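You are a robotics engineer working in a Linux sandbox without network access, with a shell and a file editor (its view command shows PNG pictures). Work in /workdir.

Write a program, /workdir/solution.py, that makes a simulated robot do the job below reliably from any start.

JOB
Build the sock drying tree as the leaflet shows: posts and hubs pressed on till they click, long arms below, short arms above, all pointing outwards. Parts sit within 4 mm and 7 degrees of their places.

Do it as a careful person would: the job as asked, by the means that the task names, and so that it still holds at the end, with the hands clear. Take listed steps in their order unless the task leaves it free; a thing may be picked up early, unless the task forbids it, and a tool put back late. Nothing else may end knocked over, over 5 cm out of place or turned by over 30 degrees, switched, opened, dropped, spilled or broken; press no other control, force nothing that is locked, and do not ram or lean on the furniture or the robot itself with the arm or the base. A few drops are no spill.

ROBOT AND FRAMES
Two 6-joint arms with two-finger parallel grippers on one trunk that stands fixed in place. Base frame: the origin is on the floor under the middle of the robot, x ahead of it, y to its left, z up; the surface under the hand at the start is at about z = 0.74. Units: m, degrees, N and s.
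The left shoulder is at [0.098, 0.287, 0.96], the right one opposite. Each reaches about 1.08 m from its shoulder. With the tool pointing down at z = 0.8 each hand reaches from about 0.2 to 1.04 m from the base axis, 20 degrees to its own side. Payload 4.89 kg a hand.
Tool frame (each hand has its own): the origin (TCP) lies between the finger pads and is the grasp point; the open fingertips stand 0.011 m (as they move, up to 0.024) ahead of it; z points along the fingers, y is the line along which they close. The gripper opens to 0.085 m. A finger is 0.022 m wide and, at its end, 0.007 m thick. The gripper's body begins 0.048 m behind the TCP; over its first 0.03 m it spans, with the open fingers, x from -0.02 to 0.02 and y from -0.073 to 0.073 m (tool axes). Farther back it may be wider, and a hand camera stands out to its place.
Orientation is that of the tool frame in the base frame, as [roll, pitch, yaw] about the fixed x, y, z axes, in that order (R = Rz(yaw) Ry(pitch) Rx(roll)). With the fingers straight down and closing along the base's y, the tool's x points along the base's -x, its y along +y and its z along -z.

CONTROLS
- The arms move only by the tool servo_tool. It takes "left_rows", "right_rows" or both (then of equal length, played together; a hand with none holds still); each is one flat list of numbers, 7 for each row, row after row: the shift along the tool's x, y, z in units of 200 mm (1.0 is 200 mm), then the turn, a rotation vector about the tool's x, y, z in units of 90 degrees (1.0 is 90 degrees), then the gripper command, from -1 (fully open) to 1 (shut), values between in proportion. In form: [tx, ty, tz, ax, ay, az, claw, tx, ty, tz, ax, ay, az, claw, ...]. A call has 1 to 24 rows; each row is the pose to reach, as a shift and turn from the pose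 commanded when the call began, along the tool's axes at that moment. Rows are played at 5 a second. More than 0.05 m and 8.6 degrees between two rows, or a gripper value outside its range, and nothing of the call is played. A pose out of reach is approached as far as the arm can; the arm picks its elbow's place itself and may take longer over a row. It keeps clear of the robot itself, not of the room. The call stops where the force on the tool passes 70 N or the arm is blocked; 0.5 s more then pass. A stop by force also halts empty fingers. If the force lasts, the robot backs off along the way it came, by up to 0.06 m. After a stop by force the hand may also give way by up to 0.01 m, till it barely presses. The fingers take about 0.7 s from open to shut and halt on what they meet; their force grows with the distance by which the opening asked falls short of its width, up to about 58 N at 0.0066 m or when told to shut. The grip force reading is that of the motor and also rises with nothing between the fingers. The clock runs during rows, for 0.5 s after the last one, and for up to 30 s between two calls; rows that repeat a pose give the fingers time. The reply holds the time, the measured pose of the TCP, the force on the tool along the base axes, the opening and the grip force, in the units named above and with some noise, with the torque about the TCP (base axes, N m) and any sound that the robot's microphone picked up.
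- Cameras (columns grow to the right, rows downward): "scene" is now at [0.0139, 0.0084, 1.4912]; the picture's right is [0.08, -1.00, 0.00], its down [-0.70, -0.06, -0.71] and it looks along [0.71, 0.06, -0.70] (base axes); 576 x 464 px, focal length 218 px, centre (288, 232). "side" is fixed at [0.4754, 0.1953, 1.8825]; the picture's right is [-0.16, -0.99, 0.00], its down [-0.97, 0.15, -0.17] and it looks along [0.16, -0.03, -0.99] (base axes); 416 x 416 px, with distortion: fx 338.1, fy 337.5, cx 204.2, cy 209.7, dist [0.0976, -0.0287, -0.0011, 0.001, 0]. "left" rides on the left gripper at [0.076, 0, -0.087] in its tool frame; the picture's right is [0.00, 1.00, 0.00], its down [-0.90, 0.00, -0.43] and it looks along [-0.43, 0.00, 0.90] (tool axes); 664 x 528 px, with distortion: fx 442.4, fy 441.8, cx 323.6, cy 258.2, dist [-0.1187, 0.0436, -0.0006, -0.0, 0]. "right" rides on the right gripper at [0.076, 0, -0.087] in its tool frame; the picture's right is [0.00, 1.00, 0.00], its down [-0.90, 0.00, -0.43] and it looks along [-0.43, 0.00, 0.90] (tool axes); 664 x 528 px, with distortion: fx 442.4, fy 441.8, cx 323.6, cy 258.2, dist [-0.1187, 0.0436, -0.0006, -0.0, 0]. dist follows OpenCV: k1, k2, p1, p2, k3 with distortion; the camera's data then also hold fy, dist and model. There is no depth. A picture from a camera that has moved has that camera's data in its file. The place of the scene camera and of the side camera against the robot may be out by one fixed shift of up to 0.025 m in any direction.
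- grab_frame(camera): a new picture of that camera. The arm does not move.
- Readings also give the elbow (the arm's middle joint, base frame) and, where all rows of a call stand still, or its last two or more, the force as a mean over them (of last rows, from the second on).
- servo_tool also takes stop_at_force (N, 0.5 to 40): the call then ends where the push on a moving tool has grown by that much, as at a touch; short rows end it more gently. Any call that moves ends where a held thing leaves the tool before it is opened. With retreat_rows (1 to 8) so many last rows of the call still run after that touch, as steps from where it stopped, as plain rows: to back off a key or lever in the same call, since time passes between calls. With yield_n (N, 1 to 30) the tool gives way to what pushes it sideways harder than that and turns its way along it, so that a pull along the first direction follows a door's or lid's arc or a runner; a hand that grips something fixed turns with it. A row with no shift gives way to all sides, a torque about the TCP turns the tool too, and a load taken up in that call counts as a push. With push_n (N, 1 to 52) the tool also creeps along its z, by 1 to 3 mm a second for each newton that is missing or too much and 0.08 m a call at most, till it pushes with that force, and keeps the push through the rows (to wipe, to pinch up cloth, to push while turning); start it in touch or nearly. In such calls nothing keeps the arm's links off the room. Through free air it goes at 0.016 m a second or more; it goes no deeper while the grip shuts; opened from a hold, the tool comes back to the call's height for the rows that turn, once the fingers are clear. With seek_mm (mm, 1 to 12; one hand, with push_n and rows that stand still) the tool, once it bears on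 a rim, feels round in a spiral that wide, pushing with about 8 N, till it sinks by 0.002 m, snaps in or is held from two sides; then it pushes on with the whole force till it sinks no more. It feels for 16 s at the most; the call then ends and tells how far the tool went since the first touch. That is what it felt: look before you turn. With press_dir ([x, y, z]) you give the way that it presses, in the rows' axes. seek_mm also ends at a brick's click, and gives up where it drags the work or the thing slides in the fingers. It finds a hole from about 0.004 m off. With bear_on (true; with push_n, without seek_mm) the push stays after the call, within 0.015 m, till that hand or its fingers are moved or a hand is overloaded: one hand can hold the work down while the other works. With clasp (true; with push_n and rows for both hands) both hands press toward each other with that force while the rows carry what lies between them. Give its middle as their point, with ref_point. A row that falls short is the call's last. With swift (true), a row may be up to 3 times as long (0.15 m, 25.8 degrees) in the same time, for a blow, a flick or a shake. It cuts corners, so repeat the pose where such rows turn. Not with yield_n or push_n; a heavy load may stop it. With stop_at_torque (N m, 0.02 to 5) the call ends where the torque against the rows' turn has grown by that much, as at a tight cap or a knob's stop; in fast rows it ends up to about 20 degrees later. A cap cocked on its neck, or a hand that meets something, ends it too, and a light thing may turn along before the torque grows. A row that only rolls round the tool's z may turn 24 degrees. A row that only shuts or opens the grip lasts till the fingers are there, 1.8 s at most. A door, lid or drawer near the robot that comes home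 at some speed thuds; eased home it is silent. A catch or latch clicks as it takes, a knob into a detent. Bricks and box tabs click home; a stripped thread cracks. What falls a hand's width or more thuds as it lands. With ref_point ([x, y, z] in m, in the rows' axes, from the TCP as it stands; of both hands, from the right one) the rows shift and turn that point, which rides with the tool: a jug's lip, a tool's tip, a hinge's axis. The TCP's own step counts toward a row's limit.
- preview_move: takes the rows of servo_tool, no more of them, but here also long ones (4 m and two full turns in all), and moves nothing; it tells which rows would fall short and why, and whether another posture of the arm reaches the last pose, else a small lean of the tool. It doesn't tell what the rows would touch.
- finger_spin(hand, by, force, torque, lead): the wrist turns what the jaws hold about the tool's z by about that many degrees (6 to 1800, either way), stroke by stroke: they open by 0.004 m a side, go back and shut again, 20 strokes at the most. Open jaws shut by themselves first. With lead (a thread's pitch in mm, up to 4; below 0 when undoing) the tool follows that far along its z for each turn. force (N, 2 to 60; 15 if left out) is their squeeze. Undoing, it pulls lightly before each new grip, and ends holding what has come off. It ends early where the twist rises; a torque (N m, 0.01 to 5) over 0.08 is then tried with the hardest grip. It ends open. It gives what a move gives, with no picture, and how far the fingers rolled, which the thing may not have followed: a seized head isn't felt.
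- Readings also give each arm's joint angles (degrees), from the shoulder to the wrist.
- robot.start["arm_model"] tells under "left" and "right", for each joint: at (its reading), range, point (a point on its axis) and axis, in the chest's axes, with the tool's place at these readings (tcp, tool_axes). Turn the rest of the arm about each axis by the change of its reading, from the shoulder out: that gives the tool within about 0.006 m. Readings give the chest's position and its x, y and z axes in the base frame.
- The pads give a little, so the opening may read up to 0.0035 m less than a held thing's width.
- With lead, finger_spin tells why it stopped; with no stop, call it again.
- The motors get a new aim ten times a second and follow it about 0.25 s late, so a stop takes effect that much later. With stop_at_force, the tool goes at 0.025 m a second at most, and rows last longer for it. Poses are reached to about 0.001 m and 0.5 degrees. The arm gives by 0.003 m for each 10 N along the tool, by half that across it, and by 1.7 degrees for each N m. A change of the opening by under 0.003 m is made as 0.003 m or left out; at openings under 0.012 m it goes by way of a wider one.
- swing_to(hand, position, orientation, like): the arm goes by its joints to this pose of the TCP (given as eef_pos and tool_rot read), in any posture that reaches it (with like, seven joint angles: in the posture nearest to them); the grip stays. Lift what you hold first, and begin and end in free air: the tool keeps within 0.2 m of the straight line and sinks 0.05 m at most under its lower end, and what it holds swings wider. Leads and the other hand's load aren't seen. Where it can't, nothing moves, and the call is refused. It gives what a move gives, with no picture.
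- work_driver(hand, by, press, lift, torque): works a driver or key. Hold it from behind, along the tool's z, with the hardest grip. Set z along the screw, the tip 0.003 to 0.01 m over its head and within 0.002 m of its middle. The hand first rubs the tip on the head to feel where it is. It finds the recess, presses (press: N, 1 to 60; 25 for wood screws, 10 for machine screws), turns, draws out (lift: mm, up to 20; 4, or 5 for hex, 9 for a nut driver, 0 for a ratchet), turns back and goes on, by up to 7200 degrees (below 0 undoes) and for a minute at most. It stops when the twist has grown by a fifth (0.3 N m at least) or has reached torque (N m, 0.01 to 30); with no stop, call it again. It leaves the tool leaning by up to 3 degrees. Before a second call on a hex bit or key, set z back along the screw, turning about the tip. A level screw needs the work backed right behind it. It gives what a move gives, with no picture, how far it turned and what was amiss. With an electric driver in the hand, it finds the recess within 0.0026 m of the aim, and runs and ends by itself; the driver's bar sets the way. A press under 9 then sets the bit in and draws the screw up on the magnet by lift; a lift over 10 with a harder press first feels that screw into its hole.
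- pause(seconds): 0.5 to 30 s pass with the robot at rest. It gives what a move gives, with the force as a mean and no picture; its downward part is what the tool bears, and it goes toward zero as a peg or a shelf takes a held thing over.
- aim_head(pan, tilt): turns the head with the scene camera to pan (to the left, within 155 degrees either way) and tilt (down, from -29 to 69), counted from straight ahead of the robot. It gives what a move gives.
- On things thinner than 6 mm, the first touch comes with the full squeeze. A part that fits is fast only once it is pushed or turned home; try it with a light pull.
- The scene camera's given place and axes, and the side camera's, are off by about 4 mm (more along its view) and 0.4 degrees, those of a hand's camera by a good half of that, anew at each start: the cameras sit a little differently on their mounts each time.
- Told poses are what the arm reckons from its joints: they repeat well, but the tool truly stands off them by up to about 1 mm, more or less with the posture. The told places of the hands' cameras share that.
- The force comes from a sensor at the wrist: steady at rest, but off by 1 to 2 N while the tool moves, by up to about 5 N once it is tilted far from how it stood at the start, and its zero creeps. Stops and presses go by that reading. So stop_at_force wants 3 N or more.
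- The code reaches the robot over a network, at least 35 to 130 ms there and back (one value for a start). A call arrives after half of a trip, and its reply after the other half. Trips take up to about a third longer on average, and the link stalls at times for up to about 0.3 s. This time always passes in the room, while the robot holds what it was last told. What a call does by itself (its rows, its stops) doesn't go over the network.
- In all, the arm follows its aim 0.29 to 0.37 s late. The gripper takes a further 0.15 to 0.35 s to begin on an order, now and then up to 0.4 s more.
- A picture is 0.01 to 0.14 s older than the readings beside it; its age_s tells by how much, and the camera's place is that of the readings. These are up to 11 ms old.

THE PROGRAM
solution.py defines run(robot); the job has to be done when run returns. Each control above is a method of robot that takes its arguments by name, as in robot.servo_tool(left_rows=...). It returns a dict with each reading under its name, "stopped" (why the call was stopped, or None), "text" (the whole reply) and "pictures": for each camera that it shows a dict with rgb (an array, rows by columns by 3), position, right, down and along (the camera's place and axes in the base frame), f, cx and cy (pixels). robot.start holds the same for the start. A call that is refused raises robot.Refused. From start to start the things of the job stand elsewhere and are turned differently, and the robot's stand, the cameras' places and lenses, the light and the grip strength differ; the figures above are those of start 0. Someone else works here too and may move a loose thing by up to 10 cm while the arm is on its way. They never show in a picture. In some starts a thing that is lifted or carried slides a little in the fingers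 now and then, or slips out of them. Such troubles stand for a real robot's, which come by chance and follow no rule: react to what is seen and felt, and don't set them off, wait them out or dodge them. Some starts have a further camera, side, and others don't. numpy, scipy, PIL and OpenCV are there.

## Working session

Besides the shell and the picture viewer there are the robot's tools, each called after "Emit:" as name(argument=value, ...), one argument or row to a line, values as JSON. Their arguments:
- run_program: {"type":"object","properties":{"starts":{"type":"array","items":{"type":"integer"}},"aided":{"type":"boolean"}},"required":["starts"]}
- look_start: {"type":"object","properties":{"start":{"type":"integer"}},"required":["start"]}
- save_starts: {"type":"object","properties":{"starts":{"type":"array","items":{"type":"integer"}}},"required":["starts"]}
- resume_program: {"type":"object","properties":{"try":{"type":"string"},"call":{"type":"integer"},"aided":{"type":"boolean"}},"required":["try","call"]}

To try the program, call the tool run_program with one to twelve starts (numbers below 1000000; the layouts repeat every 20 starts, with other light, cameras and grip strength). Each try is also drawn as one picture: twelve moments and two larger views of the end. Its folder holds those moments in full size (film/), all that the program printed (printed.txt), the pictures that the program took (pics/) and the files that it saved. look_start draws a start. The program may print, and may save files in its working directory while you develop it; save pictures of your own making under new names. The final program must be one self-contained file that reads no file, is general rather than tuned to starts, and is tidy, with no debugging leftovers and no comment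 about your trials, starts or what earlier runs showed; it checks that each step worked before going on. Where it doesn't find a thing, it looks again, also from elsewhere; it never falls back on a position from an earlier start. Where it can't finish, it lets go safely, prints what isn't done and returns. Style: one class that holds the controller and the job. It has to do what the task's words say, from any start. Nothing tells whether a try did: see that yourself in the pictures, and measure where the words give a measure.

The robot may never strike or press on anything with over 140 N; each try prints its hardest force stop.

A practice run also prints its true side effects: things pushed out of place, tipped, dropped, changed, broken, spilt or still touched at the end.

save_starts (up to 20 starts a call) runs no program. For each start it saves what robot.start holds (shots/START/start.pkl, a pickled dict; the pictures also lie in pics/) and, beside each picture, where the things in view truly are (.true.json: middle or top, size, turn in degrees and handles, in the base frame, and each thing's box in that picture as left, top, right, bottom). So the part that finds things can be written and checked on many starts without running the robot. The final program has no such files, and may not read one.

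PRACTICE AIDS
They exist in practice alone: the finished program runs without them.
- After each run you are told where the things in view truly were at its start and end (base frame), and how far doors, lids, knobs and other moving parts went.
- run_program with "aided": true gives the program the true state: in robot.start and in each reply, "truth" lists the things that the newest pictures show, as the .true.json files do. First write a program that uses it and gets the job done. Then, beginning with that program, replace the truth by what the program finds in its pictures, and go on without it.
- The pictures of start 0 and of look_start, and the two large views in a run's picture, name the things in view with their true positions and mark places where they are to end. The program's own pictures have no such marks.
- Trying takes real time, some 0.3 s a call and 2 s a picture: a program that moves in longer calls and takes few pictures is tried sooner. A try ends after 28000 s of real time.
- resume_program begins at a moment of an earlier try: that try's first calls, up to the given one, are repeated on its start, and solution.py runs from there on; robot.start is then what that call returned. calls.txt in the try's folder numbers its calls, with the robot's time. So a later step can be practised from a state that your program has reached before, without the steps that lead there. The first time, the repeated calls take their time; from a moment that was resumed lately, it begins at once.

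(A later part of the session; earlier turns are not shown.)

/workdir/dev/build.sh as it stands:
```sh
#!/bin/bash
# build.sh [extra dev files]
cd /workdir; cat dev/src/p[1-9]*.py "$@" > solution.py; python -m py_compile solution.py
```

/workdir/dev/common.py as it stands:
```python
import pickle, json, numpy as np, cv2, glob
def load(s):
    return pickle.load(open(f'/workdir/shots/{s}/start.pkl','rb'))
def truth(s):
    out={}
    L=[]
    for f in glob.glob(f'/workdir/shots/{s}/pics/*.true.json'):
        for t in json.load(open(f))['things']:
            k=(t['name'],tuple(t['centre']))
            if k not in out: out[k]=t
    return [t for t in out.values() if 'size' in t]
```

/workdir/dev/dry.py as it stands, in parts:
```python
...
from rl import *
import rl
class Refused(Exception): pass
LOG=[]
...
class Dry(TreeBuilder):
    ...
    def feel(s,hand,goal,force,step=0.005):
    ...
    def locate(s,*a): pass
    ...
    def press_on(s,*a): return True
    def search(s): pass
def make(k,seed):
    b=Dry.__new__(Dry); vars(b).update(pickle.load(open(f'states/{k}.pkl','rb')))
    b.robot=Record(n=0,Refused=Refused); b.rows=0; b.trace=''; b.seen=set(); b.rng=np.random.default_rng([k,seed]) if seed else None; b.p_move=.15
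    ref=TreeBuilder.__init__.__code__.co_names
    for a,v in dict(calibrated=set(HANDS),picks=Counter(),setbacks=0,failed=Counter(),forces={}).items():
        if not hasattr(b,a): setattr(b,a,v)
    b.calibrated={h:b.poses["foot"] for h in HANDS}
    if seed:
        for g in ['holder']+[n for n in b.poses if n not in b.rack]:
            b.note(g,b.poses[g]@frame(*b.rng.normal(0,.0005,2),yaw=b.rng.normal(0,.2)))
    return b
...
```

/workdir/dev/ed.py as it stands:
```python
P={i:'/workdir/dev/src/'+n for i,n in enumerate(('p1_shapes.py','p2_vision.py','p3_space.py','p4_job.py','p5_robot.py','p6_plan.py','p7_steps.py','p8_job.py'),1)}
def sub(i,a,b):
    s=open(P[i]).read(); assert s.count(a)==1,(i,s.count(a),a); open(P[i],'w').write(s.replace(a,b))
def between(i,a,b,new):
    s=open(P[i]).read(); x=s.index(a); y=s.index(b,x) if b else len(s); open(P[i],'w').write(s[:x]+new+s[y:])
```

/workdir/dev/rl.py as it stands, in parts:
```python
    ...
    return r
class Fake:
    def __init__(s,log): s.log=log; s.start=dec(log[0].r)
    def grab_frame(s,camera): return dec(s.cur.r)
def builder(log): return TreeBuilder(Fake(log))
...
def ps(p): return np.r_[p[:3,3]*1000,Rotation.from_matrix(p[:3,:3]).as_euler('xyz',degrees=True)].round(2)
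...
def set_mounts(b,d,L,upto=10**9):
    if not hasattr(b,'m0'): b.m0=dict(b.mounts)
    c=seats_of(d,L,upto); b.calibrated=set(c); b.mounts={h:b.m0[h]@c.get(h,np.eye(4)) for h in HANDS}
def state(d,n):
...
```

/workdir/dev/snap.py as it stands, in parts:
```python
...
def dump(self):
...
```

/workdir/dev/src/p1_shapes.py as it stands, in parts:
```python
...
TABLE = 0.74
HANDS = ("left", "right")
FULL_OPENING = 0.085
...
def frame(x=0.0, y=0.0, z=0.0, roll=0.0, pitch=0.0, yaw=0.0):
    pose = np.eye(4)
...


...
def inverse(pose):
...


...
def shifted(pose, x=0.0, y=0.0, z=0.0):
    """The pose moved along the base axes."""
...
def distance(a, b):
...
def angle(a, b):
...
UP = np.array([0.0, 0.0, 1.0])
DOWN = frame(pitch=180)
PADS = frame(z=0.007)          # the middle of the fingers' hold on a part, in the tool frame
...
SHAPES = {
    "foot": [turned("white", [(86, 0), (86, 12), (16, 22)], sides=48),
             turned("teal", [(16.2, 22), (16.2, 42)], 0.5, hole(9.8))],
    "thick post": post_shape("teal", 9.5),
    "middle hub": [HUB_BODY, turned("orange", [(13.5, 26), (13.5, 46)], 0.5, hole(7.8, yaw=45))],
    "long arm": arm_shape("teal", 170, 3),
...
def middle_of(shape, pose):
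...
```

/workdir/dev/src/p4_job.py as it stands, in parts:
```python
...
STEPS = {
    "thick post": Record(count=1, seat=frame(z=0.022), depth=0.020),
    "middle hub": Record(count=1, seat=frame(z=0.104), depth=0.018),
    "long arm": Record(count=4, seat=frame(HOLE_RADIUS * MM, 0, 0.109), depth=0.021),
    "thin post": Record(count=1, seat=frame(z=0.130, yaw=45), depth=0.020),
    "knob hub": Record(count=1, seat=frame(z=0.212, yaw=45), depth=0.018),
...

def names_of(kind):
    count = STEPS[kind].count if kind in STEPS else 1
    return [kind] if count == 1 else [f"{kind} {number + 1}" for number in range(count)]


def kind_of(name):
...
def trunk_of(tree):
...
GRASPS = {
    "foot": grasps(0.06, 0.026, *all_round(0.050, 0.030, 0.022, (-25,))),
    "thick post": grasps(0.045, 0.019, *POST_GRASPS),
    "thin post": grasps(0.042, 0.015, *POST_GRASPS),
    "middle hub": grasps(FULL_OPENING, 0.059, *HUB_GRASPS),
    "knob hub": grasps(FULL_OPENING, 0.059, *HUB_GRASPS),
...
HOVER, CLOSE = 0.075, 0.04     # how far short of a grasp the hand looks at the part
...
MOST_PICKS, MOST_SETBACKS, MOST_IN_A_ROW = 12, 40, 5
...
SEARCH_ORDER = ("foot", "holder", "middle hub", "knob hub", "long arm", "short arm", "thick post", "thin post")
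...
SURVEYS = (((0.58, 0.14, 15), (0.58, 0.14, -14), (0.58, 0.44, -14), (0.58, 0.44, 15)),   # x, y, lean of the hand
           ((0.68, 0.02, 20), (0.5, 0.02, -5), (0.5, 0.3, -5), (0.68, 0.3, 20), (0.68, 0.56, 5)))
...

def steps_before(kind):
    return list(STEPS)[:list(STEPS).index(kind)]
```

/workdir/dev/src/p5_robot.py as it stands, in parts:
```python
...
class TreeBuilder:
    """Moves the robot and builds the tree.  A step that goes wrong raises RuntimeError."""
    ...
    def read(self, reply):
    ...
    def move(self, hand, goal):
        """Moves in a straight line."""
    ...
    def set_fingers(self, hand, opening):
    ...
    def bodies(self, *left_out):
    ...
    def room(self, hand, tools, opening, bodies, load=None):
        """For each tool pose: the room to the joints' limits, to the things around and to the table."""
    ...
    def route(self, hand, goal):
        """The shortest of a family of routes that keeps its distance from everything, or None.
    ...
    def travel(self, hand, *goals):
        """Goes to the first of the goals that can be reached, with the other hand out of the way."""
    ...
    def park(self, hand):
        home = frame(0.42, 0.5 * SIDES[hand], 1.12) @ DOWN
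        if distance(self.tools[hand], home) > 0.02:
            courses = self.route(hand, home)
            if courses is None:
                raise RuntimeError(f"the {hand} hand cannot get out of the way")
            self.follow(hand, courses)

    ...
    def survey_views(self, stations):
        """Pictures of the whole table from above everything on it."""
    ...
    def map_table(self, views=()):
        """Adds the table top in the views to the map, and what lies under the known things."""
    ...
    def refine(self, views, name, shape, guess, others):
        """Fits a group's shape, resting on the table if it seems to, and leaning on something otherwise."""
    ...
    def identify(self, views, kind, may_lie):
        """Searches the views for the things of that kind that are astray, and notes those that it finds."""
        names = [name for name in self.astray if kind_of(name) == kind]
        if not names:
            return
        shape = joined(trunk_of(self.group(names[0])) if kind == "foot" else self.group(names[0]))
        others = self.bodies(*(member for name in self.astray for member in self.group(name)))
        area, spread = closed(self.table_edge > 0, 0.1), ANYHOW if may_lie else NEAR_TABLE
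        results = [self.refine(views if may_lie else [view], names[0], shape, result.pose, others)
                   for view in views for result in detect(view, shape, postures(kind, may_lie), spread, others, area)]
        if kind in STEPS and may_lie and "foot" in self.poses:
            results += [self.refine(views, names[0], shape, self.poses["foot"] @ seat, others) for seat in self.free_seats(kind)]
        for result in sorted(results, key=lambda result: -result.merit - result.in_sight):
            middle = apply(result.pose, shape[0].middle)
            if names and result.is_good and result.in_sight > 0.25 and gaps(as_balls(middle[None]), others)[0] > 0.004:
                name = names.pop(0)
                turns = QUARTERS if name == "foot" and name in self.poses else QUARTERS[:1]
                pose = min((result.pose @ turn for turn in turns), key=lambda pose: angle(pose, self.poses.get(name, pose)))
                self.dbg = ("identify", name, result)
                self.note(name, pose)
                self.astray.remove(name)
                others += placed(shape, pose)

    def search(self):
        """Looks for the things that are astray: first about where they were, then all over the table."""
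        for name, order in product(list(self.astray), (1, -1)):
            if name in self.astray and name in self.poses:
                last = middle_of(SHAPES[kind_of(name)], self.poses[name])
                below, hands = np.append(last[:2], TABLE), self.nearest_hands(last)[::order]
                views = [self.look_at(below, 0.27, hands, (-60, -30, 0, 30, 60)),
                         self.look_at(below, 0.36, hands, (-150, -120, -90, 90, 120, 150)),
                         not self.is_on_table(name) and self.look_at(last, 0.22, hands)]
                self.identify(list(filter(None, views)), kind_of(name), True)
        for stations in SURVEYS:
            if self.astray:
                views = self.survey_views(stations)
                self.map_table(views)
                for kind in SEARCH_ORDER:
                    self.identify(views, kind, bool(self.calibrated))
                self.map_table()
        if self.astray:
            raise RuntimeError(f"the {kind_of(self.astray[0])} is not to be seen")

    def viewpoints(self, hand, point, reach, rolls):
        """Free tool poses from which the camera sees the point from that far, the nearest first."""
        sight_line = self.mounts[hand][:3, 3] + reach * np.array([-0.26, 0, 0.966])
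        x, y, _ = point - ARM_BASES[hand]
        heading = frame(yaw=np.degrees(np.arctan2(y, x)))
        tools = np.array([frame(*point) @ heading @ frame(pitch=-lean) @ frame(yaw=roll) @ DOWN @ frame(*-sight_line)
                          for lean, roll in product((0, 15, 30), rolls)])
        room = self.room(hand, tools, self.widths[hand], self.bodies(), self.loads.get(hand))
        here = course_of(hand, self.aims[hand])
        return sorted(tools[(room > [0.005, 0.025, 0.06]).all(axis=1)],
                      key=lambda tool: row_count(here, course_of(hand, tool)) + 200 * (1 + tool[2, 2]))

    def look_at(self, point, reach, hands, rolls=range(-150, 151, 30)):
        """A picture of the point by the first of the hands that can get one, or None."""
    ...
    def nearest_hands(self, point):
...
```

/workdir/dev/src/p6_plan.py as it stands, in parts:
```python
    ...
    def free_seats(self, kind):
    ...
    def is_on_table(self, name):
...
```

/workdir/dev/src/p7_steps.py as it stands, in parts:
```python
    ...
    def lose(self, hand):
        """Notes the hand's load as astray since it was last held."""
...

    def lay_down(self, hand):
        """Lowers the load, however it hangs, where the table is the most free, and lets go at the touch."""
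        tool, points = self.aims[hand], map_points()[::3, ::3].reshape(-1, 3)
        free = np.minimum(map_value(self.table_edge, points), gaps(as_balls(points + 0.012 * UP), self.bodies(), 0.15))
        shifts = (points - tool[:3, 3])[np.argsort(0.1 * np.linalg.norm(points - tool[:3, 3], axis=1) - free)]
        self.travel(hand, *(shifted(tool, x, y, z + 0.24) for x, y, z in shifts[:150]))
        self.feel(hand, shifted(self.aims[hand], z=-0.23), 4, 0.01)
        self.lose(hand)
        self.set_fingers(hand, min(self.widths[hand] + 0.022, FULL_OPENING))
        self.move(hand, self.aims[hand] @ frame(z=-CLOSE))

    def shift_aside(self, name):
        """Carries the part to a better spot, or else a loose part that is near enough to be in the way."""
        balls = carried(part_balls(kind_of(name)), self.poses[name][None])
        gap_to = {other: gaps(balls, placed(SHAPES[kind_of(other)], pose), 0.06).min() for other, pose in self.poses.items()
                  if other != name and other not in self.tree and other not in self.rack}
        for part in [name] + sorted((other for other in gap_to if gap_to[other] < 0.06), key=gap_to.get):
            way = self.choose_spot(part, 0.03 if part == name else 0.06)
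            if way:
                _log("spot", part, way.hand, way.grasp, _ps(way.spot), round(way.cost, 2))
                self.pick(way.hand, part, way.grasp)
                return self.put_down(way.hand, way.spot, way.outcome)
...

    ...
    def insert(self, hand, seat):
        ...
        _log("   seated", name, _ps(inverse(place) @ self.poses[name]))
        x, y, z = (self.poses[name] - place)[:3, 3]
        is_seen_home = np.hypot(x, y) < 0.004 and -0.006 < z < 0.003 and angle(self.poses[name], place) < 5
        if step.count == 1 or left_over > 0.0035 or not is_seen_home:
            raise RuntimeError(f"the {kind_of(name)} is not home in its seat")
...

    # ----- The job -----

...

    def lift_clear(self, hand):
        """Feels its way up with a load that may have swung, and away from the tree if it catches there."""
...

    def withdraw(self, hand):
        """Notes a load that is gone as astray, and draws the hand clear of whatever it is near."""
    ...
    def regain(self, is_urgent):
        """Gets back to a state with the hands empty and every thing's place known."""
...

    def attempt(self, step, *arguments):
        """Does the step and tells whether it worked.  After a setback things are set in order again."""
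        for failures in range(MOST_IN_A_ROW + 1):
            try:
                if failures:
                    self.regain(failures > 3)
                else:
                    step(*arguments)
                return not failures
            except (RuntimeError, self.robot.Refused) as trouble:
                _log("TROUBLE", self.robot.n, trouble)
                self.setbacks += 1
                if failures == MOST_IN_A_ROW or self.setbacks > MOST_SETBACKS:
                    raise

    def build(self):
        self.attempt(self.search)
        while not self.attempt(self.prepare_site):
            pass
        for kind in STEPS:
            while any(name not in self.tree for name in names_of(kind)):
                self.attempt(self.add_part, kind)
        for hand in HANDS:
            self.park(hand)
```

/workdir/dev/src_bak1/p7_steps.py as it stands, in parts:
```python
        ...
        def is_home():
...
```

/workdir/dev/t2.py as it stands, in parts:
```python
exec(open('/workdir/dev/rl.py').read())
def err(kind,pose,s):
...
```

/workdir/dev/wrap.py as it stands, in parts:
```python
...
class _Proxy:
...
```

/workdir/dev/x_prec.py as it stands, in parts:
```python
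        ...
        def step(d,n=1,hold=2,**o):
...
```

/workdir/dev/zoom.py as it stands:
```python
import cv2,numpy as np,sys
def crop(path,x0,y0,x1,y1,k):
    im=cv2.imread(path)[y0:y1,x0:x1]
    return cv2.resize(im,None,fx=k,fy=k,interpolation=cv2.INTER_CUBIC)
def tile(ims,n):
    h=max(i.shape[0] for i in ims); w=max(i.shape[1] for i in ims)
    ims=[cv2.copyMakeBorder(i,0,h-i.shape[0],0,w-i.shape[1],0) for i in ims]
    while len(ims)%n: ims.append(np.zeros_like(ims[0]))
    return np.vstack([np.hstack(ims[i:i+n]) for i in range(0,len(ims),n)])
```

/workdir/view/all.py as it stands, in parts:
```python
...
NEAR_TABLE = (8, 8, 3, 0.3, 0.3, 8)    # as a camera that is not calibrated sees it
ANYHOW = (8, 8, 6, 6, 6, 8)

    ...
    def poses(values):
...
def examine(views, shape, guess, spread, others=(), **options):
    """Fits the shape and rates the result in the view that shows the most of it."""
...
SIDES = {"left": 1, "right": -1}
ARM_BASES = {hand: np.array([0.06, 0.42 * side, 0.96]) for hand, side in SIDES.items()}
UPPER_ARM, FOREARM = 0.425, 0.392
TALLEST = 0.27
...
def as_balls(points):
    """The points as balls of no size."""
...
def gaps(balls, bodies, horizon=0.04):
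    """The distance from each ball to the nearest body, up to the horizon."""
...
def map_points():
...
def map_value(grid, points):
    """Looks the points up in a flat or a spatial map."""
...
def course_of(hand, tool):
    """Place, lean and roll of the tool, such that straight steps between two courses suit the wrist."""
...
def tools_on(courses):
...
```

```bash
cd /workdir/dev; python - <<'E'
from ed import *
sub(5,'''        if kind in STEPS and may_lie and "foot" in self.poses:
            results += [self.refine(views, names[0], shape, self.poses["foot"] @ seat, others) for seat in self.free_seats(kind)]
''','''        guesses = [self.poses[name] for name in names if name in self.poses]
        if kind in STEPS and may_lie and "foot" in self.poses:
            guesses += list(self.poses["foot"] @ self.free_seats(kind))
        results += [self.refine(views, names[0], shape, guess, others) for guess in guesses]
''')
sub(5,'''        names = [name for name in self.astray if kind_of(name) == kind]
        if not names:''','''        names = [name for name in self.astray if kind_of(name) == kind]
        if not names or not views:''')
between(5,'    def search(self):','    def viewpoints','''    def search(self):
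        """Looks for the things that are astray: first about where they were, then all over the table.

        Every setback changes the viewpoints.
        """
        change = 0.04 * ((self.setbacks + 1) % 3 - 1)
        for name, order in product(list(self.astray), (1, -1)):
            if name in self.astray and name in self.poses:
                last = middle_of(SHAPES[kind_of(name)], self.poses[name])
                below, hands = np.append(last[:2], TABLE), self.nearest_hands(last)[::order]
                views = [self.look_at(below, 0.27 + change / 2, hands, (-60, -30, 0, 30, 60)),
                         self.look_at(below, 0.36 - change, hands, (-150, -120, -90, 90, 120, 150)),
                         not self.is_on_table(name) and self.look_at(last, 0.22 + change / 2, hands)]
                self.identify(list(filter(None, views)), kind_of(name), True)
        for stations in SURVEYS:
            if self.astray:
                views = self.survey_views(np.add(stations, [change, -change, 0]))
                self.map_table(views)
                for kind in SEARCH_ORDER:
                    self.identify(views, kind, bool(self.calibrated))
                self.map_table()
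        if self.astray:
            raise RuntimeError(f"the {kind_of(self.astray[0])} is not to be seen")

''')
between(7,'    def lay_down(self','    def shift_aside','''    def let_go(self, hand):
        """Lowers the load, however it hangs, and lets go at the touch."""
        self.feel(hand, shifted(self.aims[hand], z=TABLE + 0.01 - self.aims[hand][2, 3]), 4, 0.01)
        self.lose(hand)
        self.set_fingers(hand, min(self.widths[hand] + 0.022, FULL_OPENING))
        self.move(hand, self.aims[hand] @ frame(z=-CLOSE))

    def lay_down(self, hand):
        """Lets go of the load where the table is the most free."""
        tool, points = self.aims[hand], map_points()[::3, ::3].reshape(-1, 3)
        free = np.minimum(map_value(self.table_edge, points), gaps(as_balls(points + 0.012 * UP), self.bodies(), 0.15))
        shifts = (points - tool[:3, 3])[np.argsort(0.1 * np.linalg.norm(points - tool[:3, 3], axis=1) - free)]
        self.travel(hand, *(shifted(tool, x, y, z + 0.24) for x, y, z in shifts[:150]))
        self.let_go(hand)

''')
sub(7,'''        x, y, z = (self.poses[name] - place)[:3, 3]
        is_seen_home = np.hypot(x, y) < 0.004 and -0.006 < z < 0.003 and angle(self.poses[name], place) < 5
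        if step.count == 1 or left_over > 0.0035 or not is_seen_home:''','''        if step.count == 1 or left_over > 0.0035 or not is_home(self.poses[name], place):''')
sub(4,'''def steps_before(kind):''','''def is_home(seen, place):
    """Whether a part that was seen in that pose sits in its place; it cannot sit too deep."""
    x, y, z = (seen - place)[:3, 3]
    return np.hypot(x, y) < 0.004 and -0.006 < z < 0.003 and angle(seen, place) < 5


def steps_before(kind):''')
s=open(P[7]).read()
i=s.index('    # ----- The job -----'); j=s.index('    def lift_clear'); k=s.index('    def attempt')
job=s[i:j]; rec=s[j:k]
open(P[7],'w').write(s[:i]+'    # ----- Setbacks -----\n\n'+rec.rstrip()+'\n')
open(P[8],'w').write('''
    def attempt(self, step, *arguments):
        """Does the step and tells whether it worked.  After a setback things are set in order again."""
        for failures in range(MOST_IN_A_ROW + 1):
            try:
                if failures:
                    self.regain(failures > 3)
                else:
                    step(*arguments)
                return not failures
            except self.troubles as trouble:
                _log("TROUBLE", self.robot.n, repr(trouble) if isinstance(trouble, ValueError) else trouble)
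                self.setbacks += 1
                if failures == MOST_IN_A_ROW or self.setbacks > MOST_SETBACKS:
                    raise

    def clear_away(self, hand):
        """Leaves the hand empty and away from the work, as far as that can be done."""
        with suppress(*self.troubles):
            self.withdraw(hand)
        for put_away in (self.lay_down, self.let_go):
            if hand in self.loads:
                with suppress(*self.troubles):
                    put_away(hand)
        with suppress(*self.troubles):
            self.park(hand)

'''+job+'''    def sits(self, name, views):
        """Whether the views show a part of the tree in its place."""
        shape, place = SHAPES[kind_of(name)], self.poses[name]
        result = examine(views, shape, place, IN_SEAT, self.bodies(name), reaches=(5, 3, 2, 2))
        self.dbg = ("sits", name, Record(**{**vars(result), "pose": inverse(place) @ result.pose}))
        return result.is_good and is_home(result.pose, place)

    def inspect(self):
        """Looks at the arms from above, as they are not fast.  One that has left its place counts as not built in."""
        doubtful, views = [name for name in self.tree if name not in trunk_of(self.tree)], []
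        for reach, hands in product((0.3, 0.24, 0.2), (HANDS, HANDS[::-1])):
            if doubtful:
                middles = [middle_of(SHAPES[kind_of(name)], self.poses[name]) for name in doubtful]
                views += filter(None, [self.look_at(np.mean(middles, axis=0), reach, hands)])
            if doubtful and len(views) > 1:
                self.locate(views[-2:], "foot", list(trunk_of(self.tree)))
                doubtful = [name for name in doubtful if not self.sits(name, views[-2:])]
        for name in doubtful:
            del self.tree[name]
            self.astray.append(name)
        if doubtful:
            raise RuntimeError(f"a {kind_of(doubtful[0])} has left its seat")

    def lacking(self):
        """The kind of each part that is not built in, in the leaflet's order."""
        return [kind for kind in STEPS for name in names_of(kind) if name not in self.tree]

    def build(self):
        self.attempt(self.search)
        while not self.attempt(self.prepare_site):
            continue
        for stage in (steps_before("thin post"), STEPS):
            is_done = False
            while not is_done:
                kinds = [kind for kind in self.lacking() if kind in stage]
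                if kinds:
                    self.attempt(self.add_part, kinds[0])
                else:
                    is_done = self.attempt(self.inspect)

    def work(self):
        """Builds the tree, clears the hands away and reports."""
        try:
            self.build()
        except self.troubles as trouble:
            print(f"Stopped: {trouble}.")
        for hand in sorted(HANDS, key=lambda hand: distance(self.tools[hand], HOMES[hand]), reverse=True):
            self.clear_away(hand)
        print(f"Not built in: {', '.join(self.lacking())}." if self.lacking() else "The sock drying tree is built.")


def run(robot):
    TreeBuilder(robot).work()
''')
sub(5,'''        home = frame(0.42, 0.5 * SIDES[hand], 1.12) @ DOWN
        if distance(self.tools[hand], home) > 0.02:
            courses = self.route(hand, home)''','''        if distance(self.tools[hand], HOMES[hand]) > 0.02:
            courses = self.route(hand, HOMES[hand])''')
sub(3,'UPPER_ARM, FOREARM','HOMES = {hand: frame(0.42, 0.5 * side, 1.12) @ DOWN for hand, side in SIDES.items()}\nUPPER_ARM, FOREARM')
sub(2,'ANYHOW = (8','IN_SEAT = (2, 2, 3, 2, 3, 3)\nANYHOW = (8')
E
cat > x_dev.py <<'E'
def _ps(p): return np.r_[p[:3,3]*1000,Rotation.from_matrix(p[:3,:3]).as_euler('xyz',degrees=True)].round(1).tolist()
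class Dev(TreeBuilder):
    def __setattr__(s, k, v):
        object.__setattr__(s, k, v)
        if k == 'dbg' and isinstance(v, tuple):
            what, name, r = v
            if isinstance(r, Record):
                p = r.pose
                if what == 'load':
                    h = next(h for h in s.loads if s.loads[h].name == name); p = inverse(PADS) @ inverse(s.tools[h]) @ r.pose @ inverse(s.loads[h].grip) @ PADS
                _log(f'  [{s.robot.n}] {what} {name} {_ps(p)} sc {r.score:.2f} f {r.found:.2f} v {r.in_sight:.2f}', _ps(r.seat) if what == 'calibrate' else '')
            else:
                _log(f'  [{s.robot.n}] {what} {name} {r*1000:.1f}')
    def pick(s, hand, name, grasp):
        _log(f'[{s.robot.n} t={s.robot.t}] pick', hand, name, grasp); return super().pick(hand, name, grasp)
_log0 = _log
def _log(*a):
    _log0(*a)
    if a[0] == 'TROUBLE' and 'Error' in str(a[2]): _log0(_tb.format_exc()[-1500:])
    if a[0] == 'TROUBLE' and _B[0].setbacks < 12:
        _pk.dump({k: v for k, v in vars(_B[0]).items() if k not in ('robot', 'dbg', 'troubles')}, open(f'state_{a[1]}.pkl', 'wb'))
_B = []
def run(robot):
    b = Dev(_Proxy(robot)); _B[:] = [b]; t = _time.time(); err = ''
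    try: b.work()
    except Exception as e: err = repr(e); _log(_tb.format_exc()[-1500:])
    print('real', round(_time.time() - t), 'sim', b.robot.t, 'setbacks', b.setbacks, err)
E
python - <<'E'
s=open('/workdir/dev/dry.py').read()
s=s.replace("    b.calibrated={h","    b.troubles=(RuntimeError,); b.picks={name: np.zeros((2, len(GRASPS[kind].costs))) for kind in GRASPS for name in names_of(kind)}\n    b.calibrated={h")
s=s.replace("    def search(s): pass","    def search(s): s.astray.clear()\n    def look_at(s,*a):\n        super().look_at(*a); return s.tools\n    def sits(s,*a): return True")
open('/workdir/dev/dry.py','w').write(s)
s=open('/workdir/dev/rl.py').read()
s=s.replace("class Fake:\n","class Fake:\n    Refused=KeyError\n").replace("b.calibrated=set(c)","b.calibrated=dict(c)")
open('/workdir/dev/rl.py','w').write(s)
E
cat src/p8_job.py | head -80; time (python dry.py "[1,2]" 0 1 2 3 4 5 6 7 8 9 > ../view/o1.txt 2>&1 & python dry.py "[1,2]" 10 11 12 13 14 15 16 17 18 19 > ../view/o2.txt 2>&1; wait); cat ../view/o1.txt ../view/o2.txt
```

```text
    def attempt(self, step, *arguments):
        """Does the step and tells whether it worked.  After a setback things are set in order again."""
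        for failures in range(MOST_IN_A_ROW + 1):
            try:
                if failures:
                    self.regain(failures > 3)
                else:
                    step(*arguments)
                return not failures
            except self.troubles as trouble:
                _log("TROUBLE", self.robot.n, repr(trouble) if isinstance(trouble, ValueError) else trouble)
                self.setbacks += 1
                if failures == MOST_IN_A_ROW or self.setbacks > MOST_SETBACKS:
                    raise

    def clear_away(self, hand):
        """Leaves the hand empty and away from the work, as far as that can be done."""
        with suppress(*self.troubles):
            self.withdraw(hand)
        for put_away in (self.lay_down, self.let_go):
            if hand in self.loads:
                with suppress(*self.troubles):
                    put_away(hand)
        with suppress(*self.troubles):
            self.park(hand)

    # ----- The job -----

    def prepare_site(self):
        """Clears a site, makes every part fit to be fetched, and stands the foot there."""
        for hand in HANDS:
            self.calibrate(hand)
        self.site = self.choose_site()
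        _log("site", _ps(self.site), self.dbg)
        for kind in STEPS:
            for step in self.assignment(kind, self.site):
                if not step.hand:
                    self.shift_aside(step.name)
        if self.site is not self.poses["foot"]:
            way = self.foot_transfer(self.site, self.bodies("foot"))
            self.pick(way.hand, "foot", way.grasp)
            self.put_down(way.hand, way.spot, way.spot)
            for hand in HANDS:
                self.calibrate(hand)

    def add_part(self, kind):
        """Takes one step towards having all the parts of that kind in the tree."""
        if len(self.tree) == 1 and distance(self.poses["foot"], self.site) > 0.02:
            self.prepare_site()
        self.site = self.poses["foot"]
        step = min(self.assignment(kind, self.site), key=lambda step: self.is_on_table(step.name))
        if step.hand:
            self.pick(step.hand, step.name, step.grasp)
            self.insert(step.hand, step.seat)
        else:
            self.shift_aside(step.name)

    def sits(self, name, views):
        """Whether the views show a part of the tree in its place."""
        shape, place = SHAPES[kind_of(name)], self.poses[name]
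        result = examine(views, shape, place, IN_SEAT, self.bodies(name), reaches=(5, 3, 2, 2))
        self.dbg = ("sits", name, Record(**{**vars(result), "pose": inverse(place) @ result.pose}))
        return result.is_good and is_home(result.pose, place)

    def inspect(self):
        """Looks at the arms from above, as they are not fast.  One that has left its place counts as not built in."""
        doubtful, views = [name for name in self.tree if name not in trunk_of(self.tree)], []
        for reach, hands in product((0.3, 0.24, 0.2), (HANDS, HANDS[::-1])):
            if doubtful:
                middles = [middle_of(SHAPES[kind_of(name)], self.poses[name]) for name in doubtful]
                views += filter(None, [self.look_at(np.mean(middles, axis=0), reach, hands)])
            if doubtful and len(views) > 1:
                self.locate(views[-2:], "foot", list(trunk_of(self.tree)))
                doubtful = [name for name in doubtful if not self.sits(name, views[-2:])]
        for name in doubtful:
            del self.tree[name]
            self.astray.append(name)
        if doubtful:
            raise RuntimeError(f"a {kind_of(doubtful[0])} has left its seat")
Traceback (most recent call last):
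  File "/workdir/dev/dry.py", line 51, in <module>
    b=make(k,seed); t=time.time(); LOG.clear(); err=''
  File "/workdir/dev/dry.py", line 40, in make
    for a,v in dict(calibrated=set(HANDS),picks=Counter(),setbacks=0,failed=Counter(),forces={}).items():
                                                ^^^^^^^
NameError: name 'Counter' is not defined
Traceback (most recent call last):
  File "/workdir/dev/dry.py", line 51, in <module>
    b=make(k,seed); t=time.time(); LOG.clear(); err=''
  File "/workdir/dev/dry.py", line 40, in make
    for a,v in dict(calibrated=set(HANDS),picks=Counter(),setbacks=0,failed=Counter(),forces={}).items():
                                                ^^^^^^^
NameError: name 'Counter' is not defined
real	0m0.790s
user	0m1.397s
sys	0m0.123s
```

```bash
cd /workdir/dev; python - <<'E'
from ed import *
sub(8,'for stage in (steps_before("thin post"), STEPS):','for storey in STOREYS:')
sub(8,'if kind in stage]','if kind in storey]')
sub(4,'''

def names_of''','''STOREYS = (list(STEPS)[:3], list(STEPS)[3:])


def names_of''')
E
sed -i 's/^import rl$/import rl\nfrom collections import Counter/' dry.py
time (python dry.py "[1,2]" 0 1 2 3 4 5 6 7 8 9 > ../view/o1.txt 2>&1 & python dry.py "[1,2]" 10 11 12 13 14 15 16 17 18 19 > ../view/o2.txt 2>&1; wait); cat ../view/o1.txt ../view/o2.txt
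```

```text
0 1 23s [665.0, 50.0, 740.0, 0.0, 0.0, 45.0] llllL~LllLllrrrrr 1398  
1 1 28s [615.0, 100.0, 740.0, 0.0, 0.0, 45.0] lllllrl~LllrrrrR 1460  
2 1 4s [715.0, -75.0, 740.0, 0.0, 0.0, 30.0] lllrllllrrrrr 1339  
3 1 15s [657.6, 114.4, 740.0, -0.0, -0.0, 28.4] lllllLlL~Llrlrll 1319  
4 1 21s [715.0, 150.0, 740.0, 0.0, 0.0, 15.0] llll~LllrlllrlLl 1366  
5 1 32s [640.0, 25.0, 740.0, 0.0, 0.0, 30.0] llr~lllllLllrrRrR 1377  
6 1 30s [615.0, -150.0, 740.0, 0.0, 0.0, 45.0] lr~RrlrrLlllrRrrr 1465  
7 1 17s [565.0, 100.0, 740.0, 0.0, 0.0, 60.0] lll~Lllrllrrrrr 1347  
8 1 9s [640.0, -0.0, 740.0, 0.0, 0.0, 30.0] llr~Rlllllrrrrr 1403  
9 1 7s [665.0, -100.0, 740.0, 0.0, 0.0, 45.0] llrllrr~Rlrrrrr 1430  
0 2 31s [665.0, 50.0, 740.0, 0.0, 0.0, 45.0] l~lllRllLllrrrrl 1406  
1 2 28s [615.0, 100.0, 740.0, 0.0, 0.0, 45.0] lllllr~llLLlrrrrR 1449  
2 2 4s [715.0, -75.0, 740.0, 0.0, 0.0, 30.0] lllllrllrr~Rrrr 1358  
3 2 14s [657.3, 114.0, 740.0, -0.0, -0.0, 28.5] llllllLLlrl~Rrll 1311  
4 2 27s [715.0, 150.0, 740.0, 0.0, 0.0, 15.0] llllll~rlLLllrlLl 1295  
5 2 26s [640.0, 25.0, 740.0, 0.0, 0.0, 30.0] lrllllllllrRrRr 1374  
6 2 20s [615.0, -150.0, 740.0, 0.0, 0.0, 45.0] lrrlrr~RLlllrRrrr 1423  
7 2 18s [590.0, 125.0, 740.0, 0.0, 0.0, 60.0] lll~Lllrllrrrrr 1286  
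8 2 15s [665.0, 25.0, 740.0, 0.0, 0.0, 45.0] llrlllllr~RRrrrr 1406  
9 2 11s [665.0, -100.0, 740.0, 0.0, 0.0, 45.0] llrllrrlrr~rrrLR 1531  
10 1 11s [540.0, -25.0, 740.0, 0.0, 0.0, 45.0] rlll~LlllrlrrrRl 1314  
11 1 6s [715.0, -0.0, 740.0, 0.0, 0.0, 0.0] rllllllllr~RrRlr 1359  
12 1 41s [690.0, 25.0, 740.0, 0.0, 0.0, 75.0] rrl~LllRllrllRrrrL 1571  
13 1 34s [690.0, 100.0, 740.0, 0.0, 0.0, 60.0] lllllrLlrl~LlrrLrL 1712  
14 1 9s [740.0, 50.0, 740.0, 0.0, 0.0, 75.0] rllrl~LllRlrllll 1541  
15 1 25s [640.0, 125.0, 740.0, 0.0, 0.0, 60.0] lllllLl~LlLllrrrLr 1525  
16 1 28s [590.0, 175.0, 740.0, 0.0, 0.0, 15.0] llllrLlL~Lllrrlrr 1469  
17 1 9s [715.0, 50.0, 740.0, 0.0, 0.0, 30.0] lllllllllrlrrL 1275  
18 1 3s [715.0, -25.0, 740.0, 0.0, 0.0, 15.0] llrll~Llllrllrr 1390  
19 1 34s [725.1, -38.3, 740.0, -0.0, -0.0, -0.4] lllL~lllLLlrrrrlLRR 1491  {'the left hand has no free route': 2, 'the right hand has no free route': 1}
10 2 11s [540.0, -25.0, 740.0, 0.0, 0.0, 45.0] rllllllrlrr~RrRl 1324  
11 2 7s [715.0, -0.0, 740.0, 0.0, 0.0, 0.0] rllllllllrrRlr 1362  
12 2 33s [690.0, 25.0, 740.0, 0.0, 0.0, 75.0] rrlllRllrllRrrrL 1578  
13 2 65s [690.0, 100.0, 740.0, 0.0, 0.0, 60.0] l~LllllrlrLllrrLrL 1670  
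14 2 9s [740.0, 50.0, 740.0, 0.0, 0.0, 75.0] rllrlllRlrllll 1542  
15 2 25s [640.0, 125.0, 740.0, 0.0, 0.0, 60.0] lllllL~LllLllrrrLr 1523  
16 2 28s [590.0, 175.0, 740.0, 0.0, 0.0, 15.0] llllrLlLl~Llrrlrr 1465  
17 2 13s [715.0, 50.0, 740.0, 0.0, 0.0, 30.0] l~lllrlLllrrrLr 1333  
18 2 4s [715.0, -25.0, 740.0, 0.0, 0.0, 15.0] llrlllllrllrr 1391  
19 2 5s [740.0, -0.0, 740.0, 0.0, 0.0, 15.0] lllllLlllrlrr~Rr 1400  
real	6m40.910s
user	12m51.440s
sys	0m2.376s
```

```bash
cd /workdir/dev; cat > t37.py <<'E'
from dry import *
class Stop(Exception): pass
k,seed=int(sys.argv[1]),int(sys.argv[2])
b=make(k,seed)
def travel(hand,*goals):
    try: TreeBuilder.travel(b,hand,*goals)
    except RuntimeError:
        ld=b.loads.get(hand); print(hand,ld and ld.name,ps(b.aims[hand]),b.room(hand,b.aims[hand][None],b.widths[hand],b.bodies(),ld),'foot',ps(b.poses['foot']))
        for g in goals:
            print(ps(g),b.room(hand,g[None],b.widths[hand],b.bodies(),ld))
        s,e=course_of(hand,b.aims[hand]),course_of(hand,goals[-1])
        for z in max(s[2],e[2])+.035*np.arange(3):
            p=np.vstack([np.linspace(s,[*s[:2],z,*s[3:]],3),np.linspace([*s[:2],z,*s[3:]],[*e[:2],z,*e[3:]],8),np.linspace([*e[:2],z,*e[3:]],e,6)])
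            print(z,b.room(hand,tools_on(p),b.widths[hand],b.bodies(),ld).T.round(3))
        raise Stop
b.travel=travel
try: b.build()
except Stop: pass
for a in LOG: print(a)
E
python t37.py 19 1
```

```text
left None [ 575.85 -176.36  925.    180.      0.     22.49] [[0.094  0.0172 0.1621]] foot [725.07 -38.32 740.    -0.    -0.    -0.38]
[ 575.85 -176.36  815.    180.      0.     22.49] [[0.094  0.0193 0.0521]]
[ 575.85 -176.36  805.    180.      0.     22.49] [[0.094  0.0147 0.0421]]
0.925 [[ 0.094  0.094  0.094  0.094  0.094  0.094  0.094  0.094  0.094  0.094  0.094  0.094  0.094  0.094  0.094  0.094  0.094]
 [ 0.017  0.017  0.017  0.017  0.017  0.017  0.017  0.017  0.017  0.017  0.017  0.017 -0.    -0.007 -0.006  0.008  0.015]
 [ 0.162  0.162  0.162  0.162  0.162  0.162  0.162  0.162  0.162  0.162  0.162  0.162  0.138  0.114  0.09   0.066  0.042]]
0.9600000000000001 [[ 0.094  0.094  0.089  0.089  0.089  0.089  0.089  0.089  0.089  0.089  0.089  0.089  0.094  0.094  0.094  0.094  0.094]
 [ 0.017  0.033  0.04   0.04   0.04   0.04   0.04   0.04   0.04   0.04   0.04   0.04   0.021 -0.001 -0.007  0.004  0.015]
 [ 0.162  0.18   0.197  0.197  0.197  0.197  0.197  0.197  0.197  0.197  0.197  0.197  0.166  0.135  0.104  0.073  0.042]]
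0.9950000000000001 [[ 0.094  0.089  0.076  0.076  0.076  0.076  0.076  0.076  0.076  0.076  0.076  0.076  0.09   0.094  0.094  0.094  0.094]
 [ 0.017  0.04   0.04   0.04   0.04   0.04   0.04   0.04   0.04   0.04   0.04   0.04   0.04   0.012 -0.006 -0.001  0.015]
 [ 0.162  0.197  0.232  0.232  0.232  0.232  0.232  0.232  0.232  0.232  0.232  0.232  0.194  0.156  0.118  0.08   0.042]]
('site', [725.1, -38.3, 740.0, -0.0, -0.0, -0.4], np.float64(2.4809612386447357))
('spot', 'long arm 2', 'left', np.int64(0), [838.5, 101.5, 740.0, 0.0, 0.0, 135.0], np.float64(0.26))
('TROUBLE', 43, RuntimeError('moved'))
('   seated', 'long arm 1', [-0.0, 0.0, 0.0, -0.0, 0.0, 0.0])
('   seated', 'long arm 4', [0.0, -0.0, 0.0, 0.0, 0.0, -0.0])
('   seated', 'long arm 3', [0.0, 0.0, 0.0, -0.0, 0.0, -0.0])
('spot', 'long arm 2', 'left', np.int64(0), [838.5, 101.5, 740.0, 0.0, 0.0, 135.0], np.float64(20.09))
('   seated', 'long arm 2', [0.0, 0.0, 0.0, 0.0, 0.0, 0.0])
('   seated', 'short arm 4', [0.0, 0.0, 0.0, -0.0, 0.0, 0.0])
('   seated', 'short arm 2', [0.0, 0.0, 0.0, -0.0, 0.0, -0.0])
('   seated', 'short arm 3', [0.0, 0.0, 0.0, 0.0, 0.0, 0.0])
```

```bash
cd /workdir/dev; python - <<'E'
from ed import *
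between(6,'        tools = np.concatenate([tools[chosen]','            cost = ways.costs','''        tools = tools[chosen]
        tools = np.concatenate([tools, frame(z=rise) @ tools, tools @ frame(z=-0.03), tools @ frame(z=-0.11)])
        for number, hand in enumerate(HANDS if chosen.any() else ()):
            room = self.room(hand, tools, ways.opening, bodies).reshape(4, -1, 3) * [1, 1, 3]
            room = np.minimum(room[:3].min(axis=(0, 2)), room[3, :, 1])
''')
E
python dry.py "[1]" 19; ./build.sh dev/wrap.py dev/x_dev.py; ls -la ../solution.py; df -h /workdir | tail -1; du -sh ../runs
```

```text
19 1 11s [725.1, -38.3, 740.0, -0.0, -0.0, -0.4] llll~RLllllrrRrr 1425  
-rw-r--r-- 1 agent agent 94193 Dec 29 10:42 ../solution.py
/dev/vda        252G  7.1G   75G   9% /
5.4G	../runs
```

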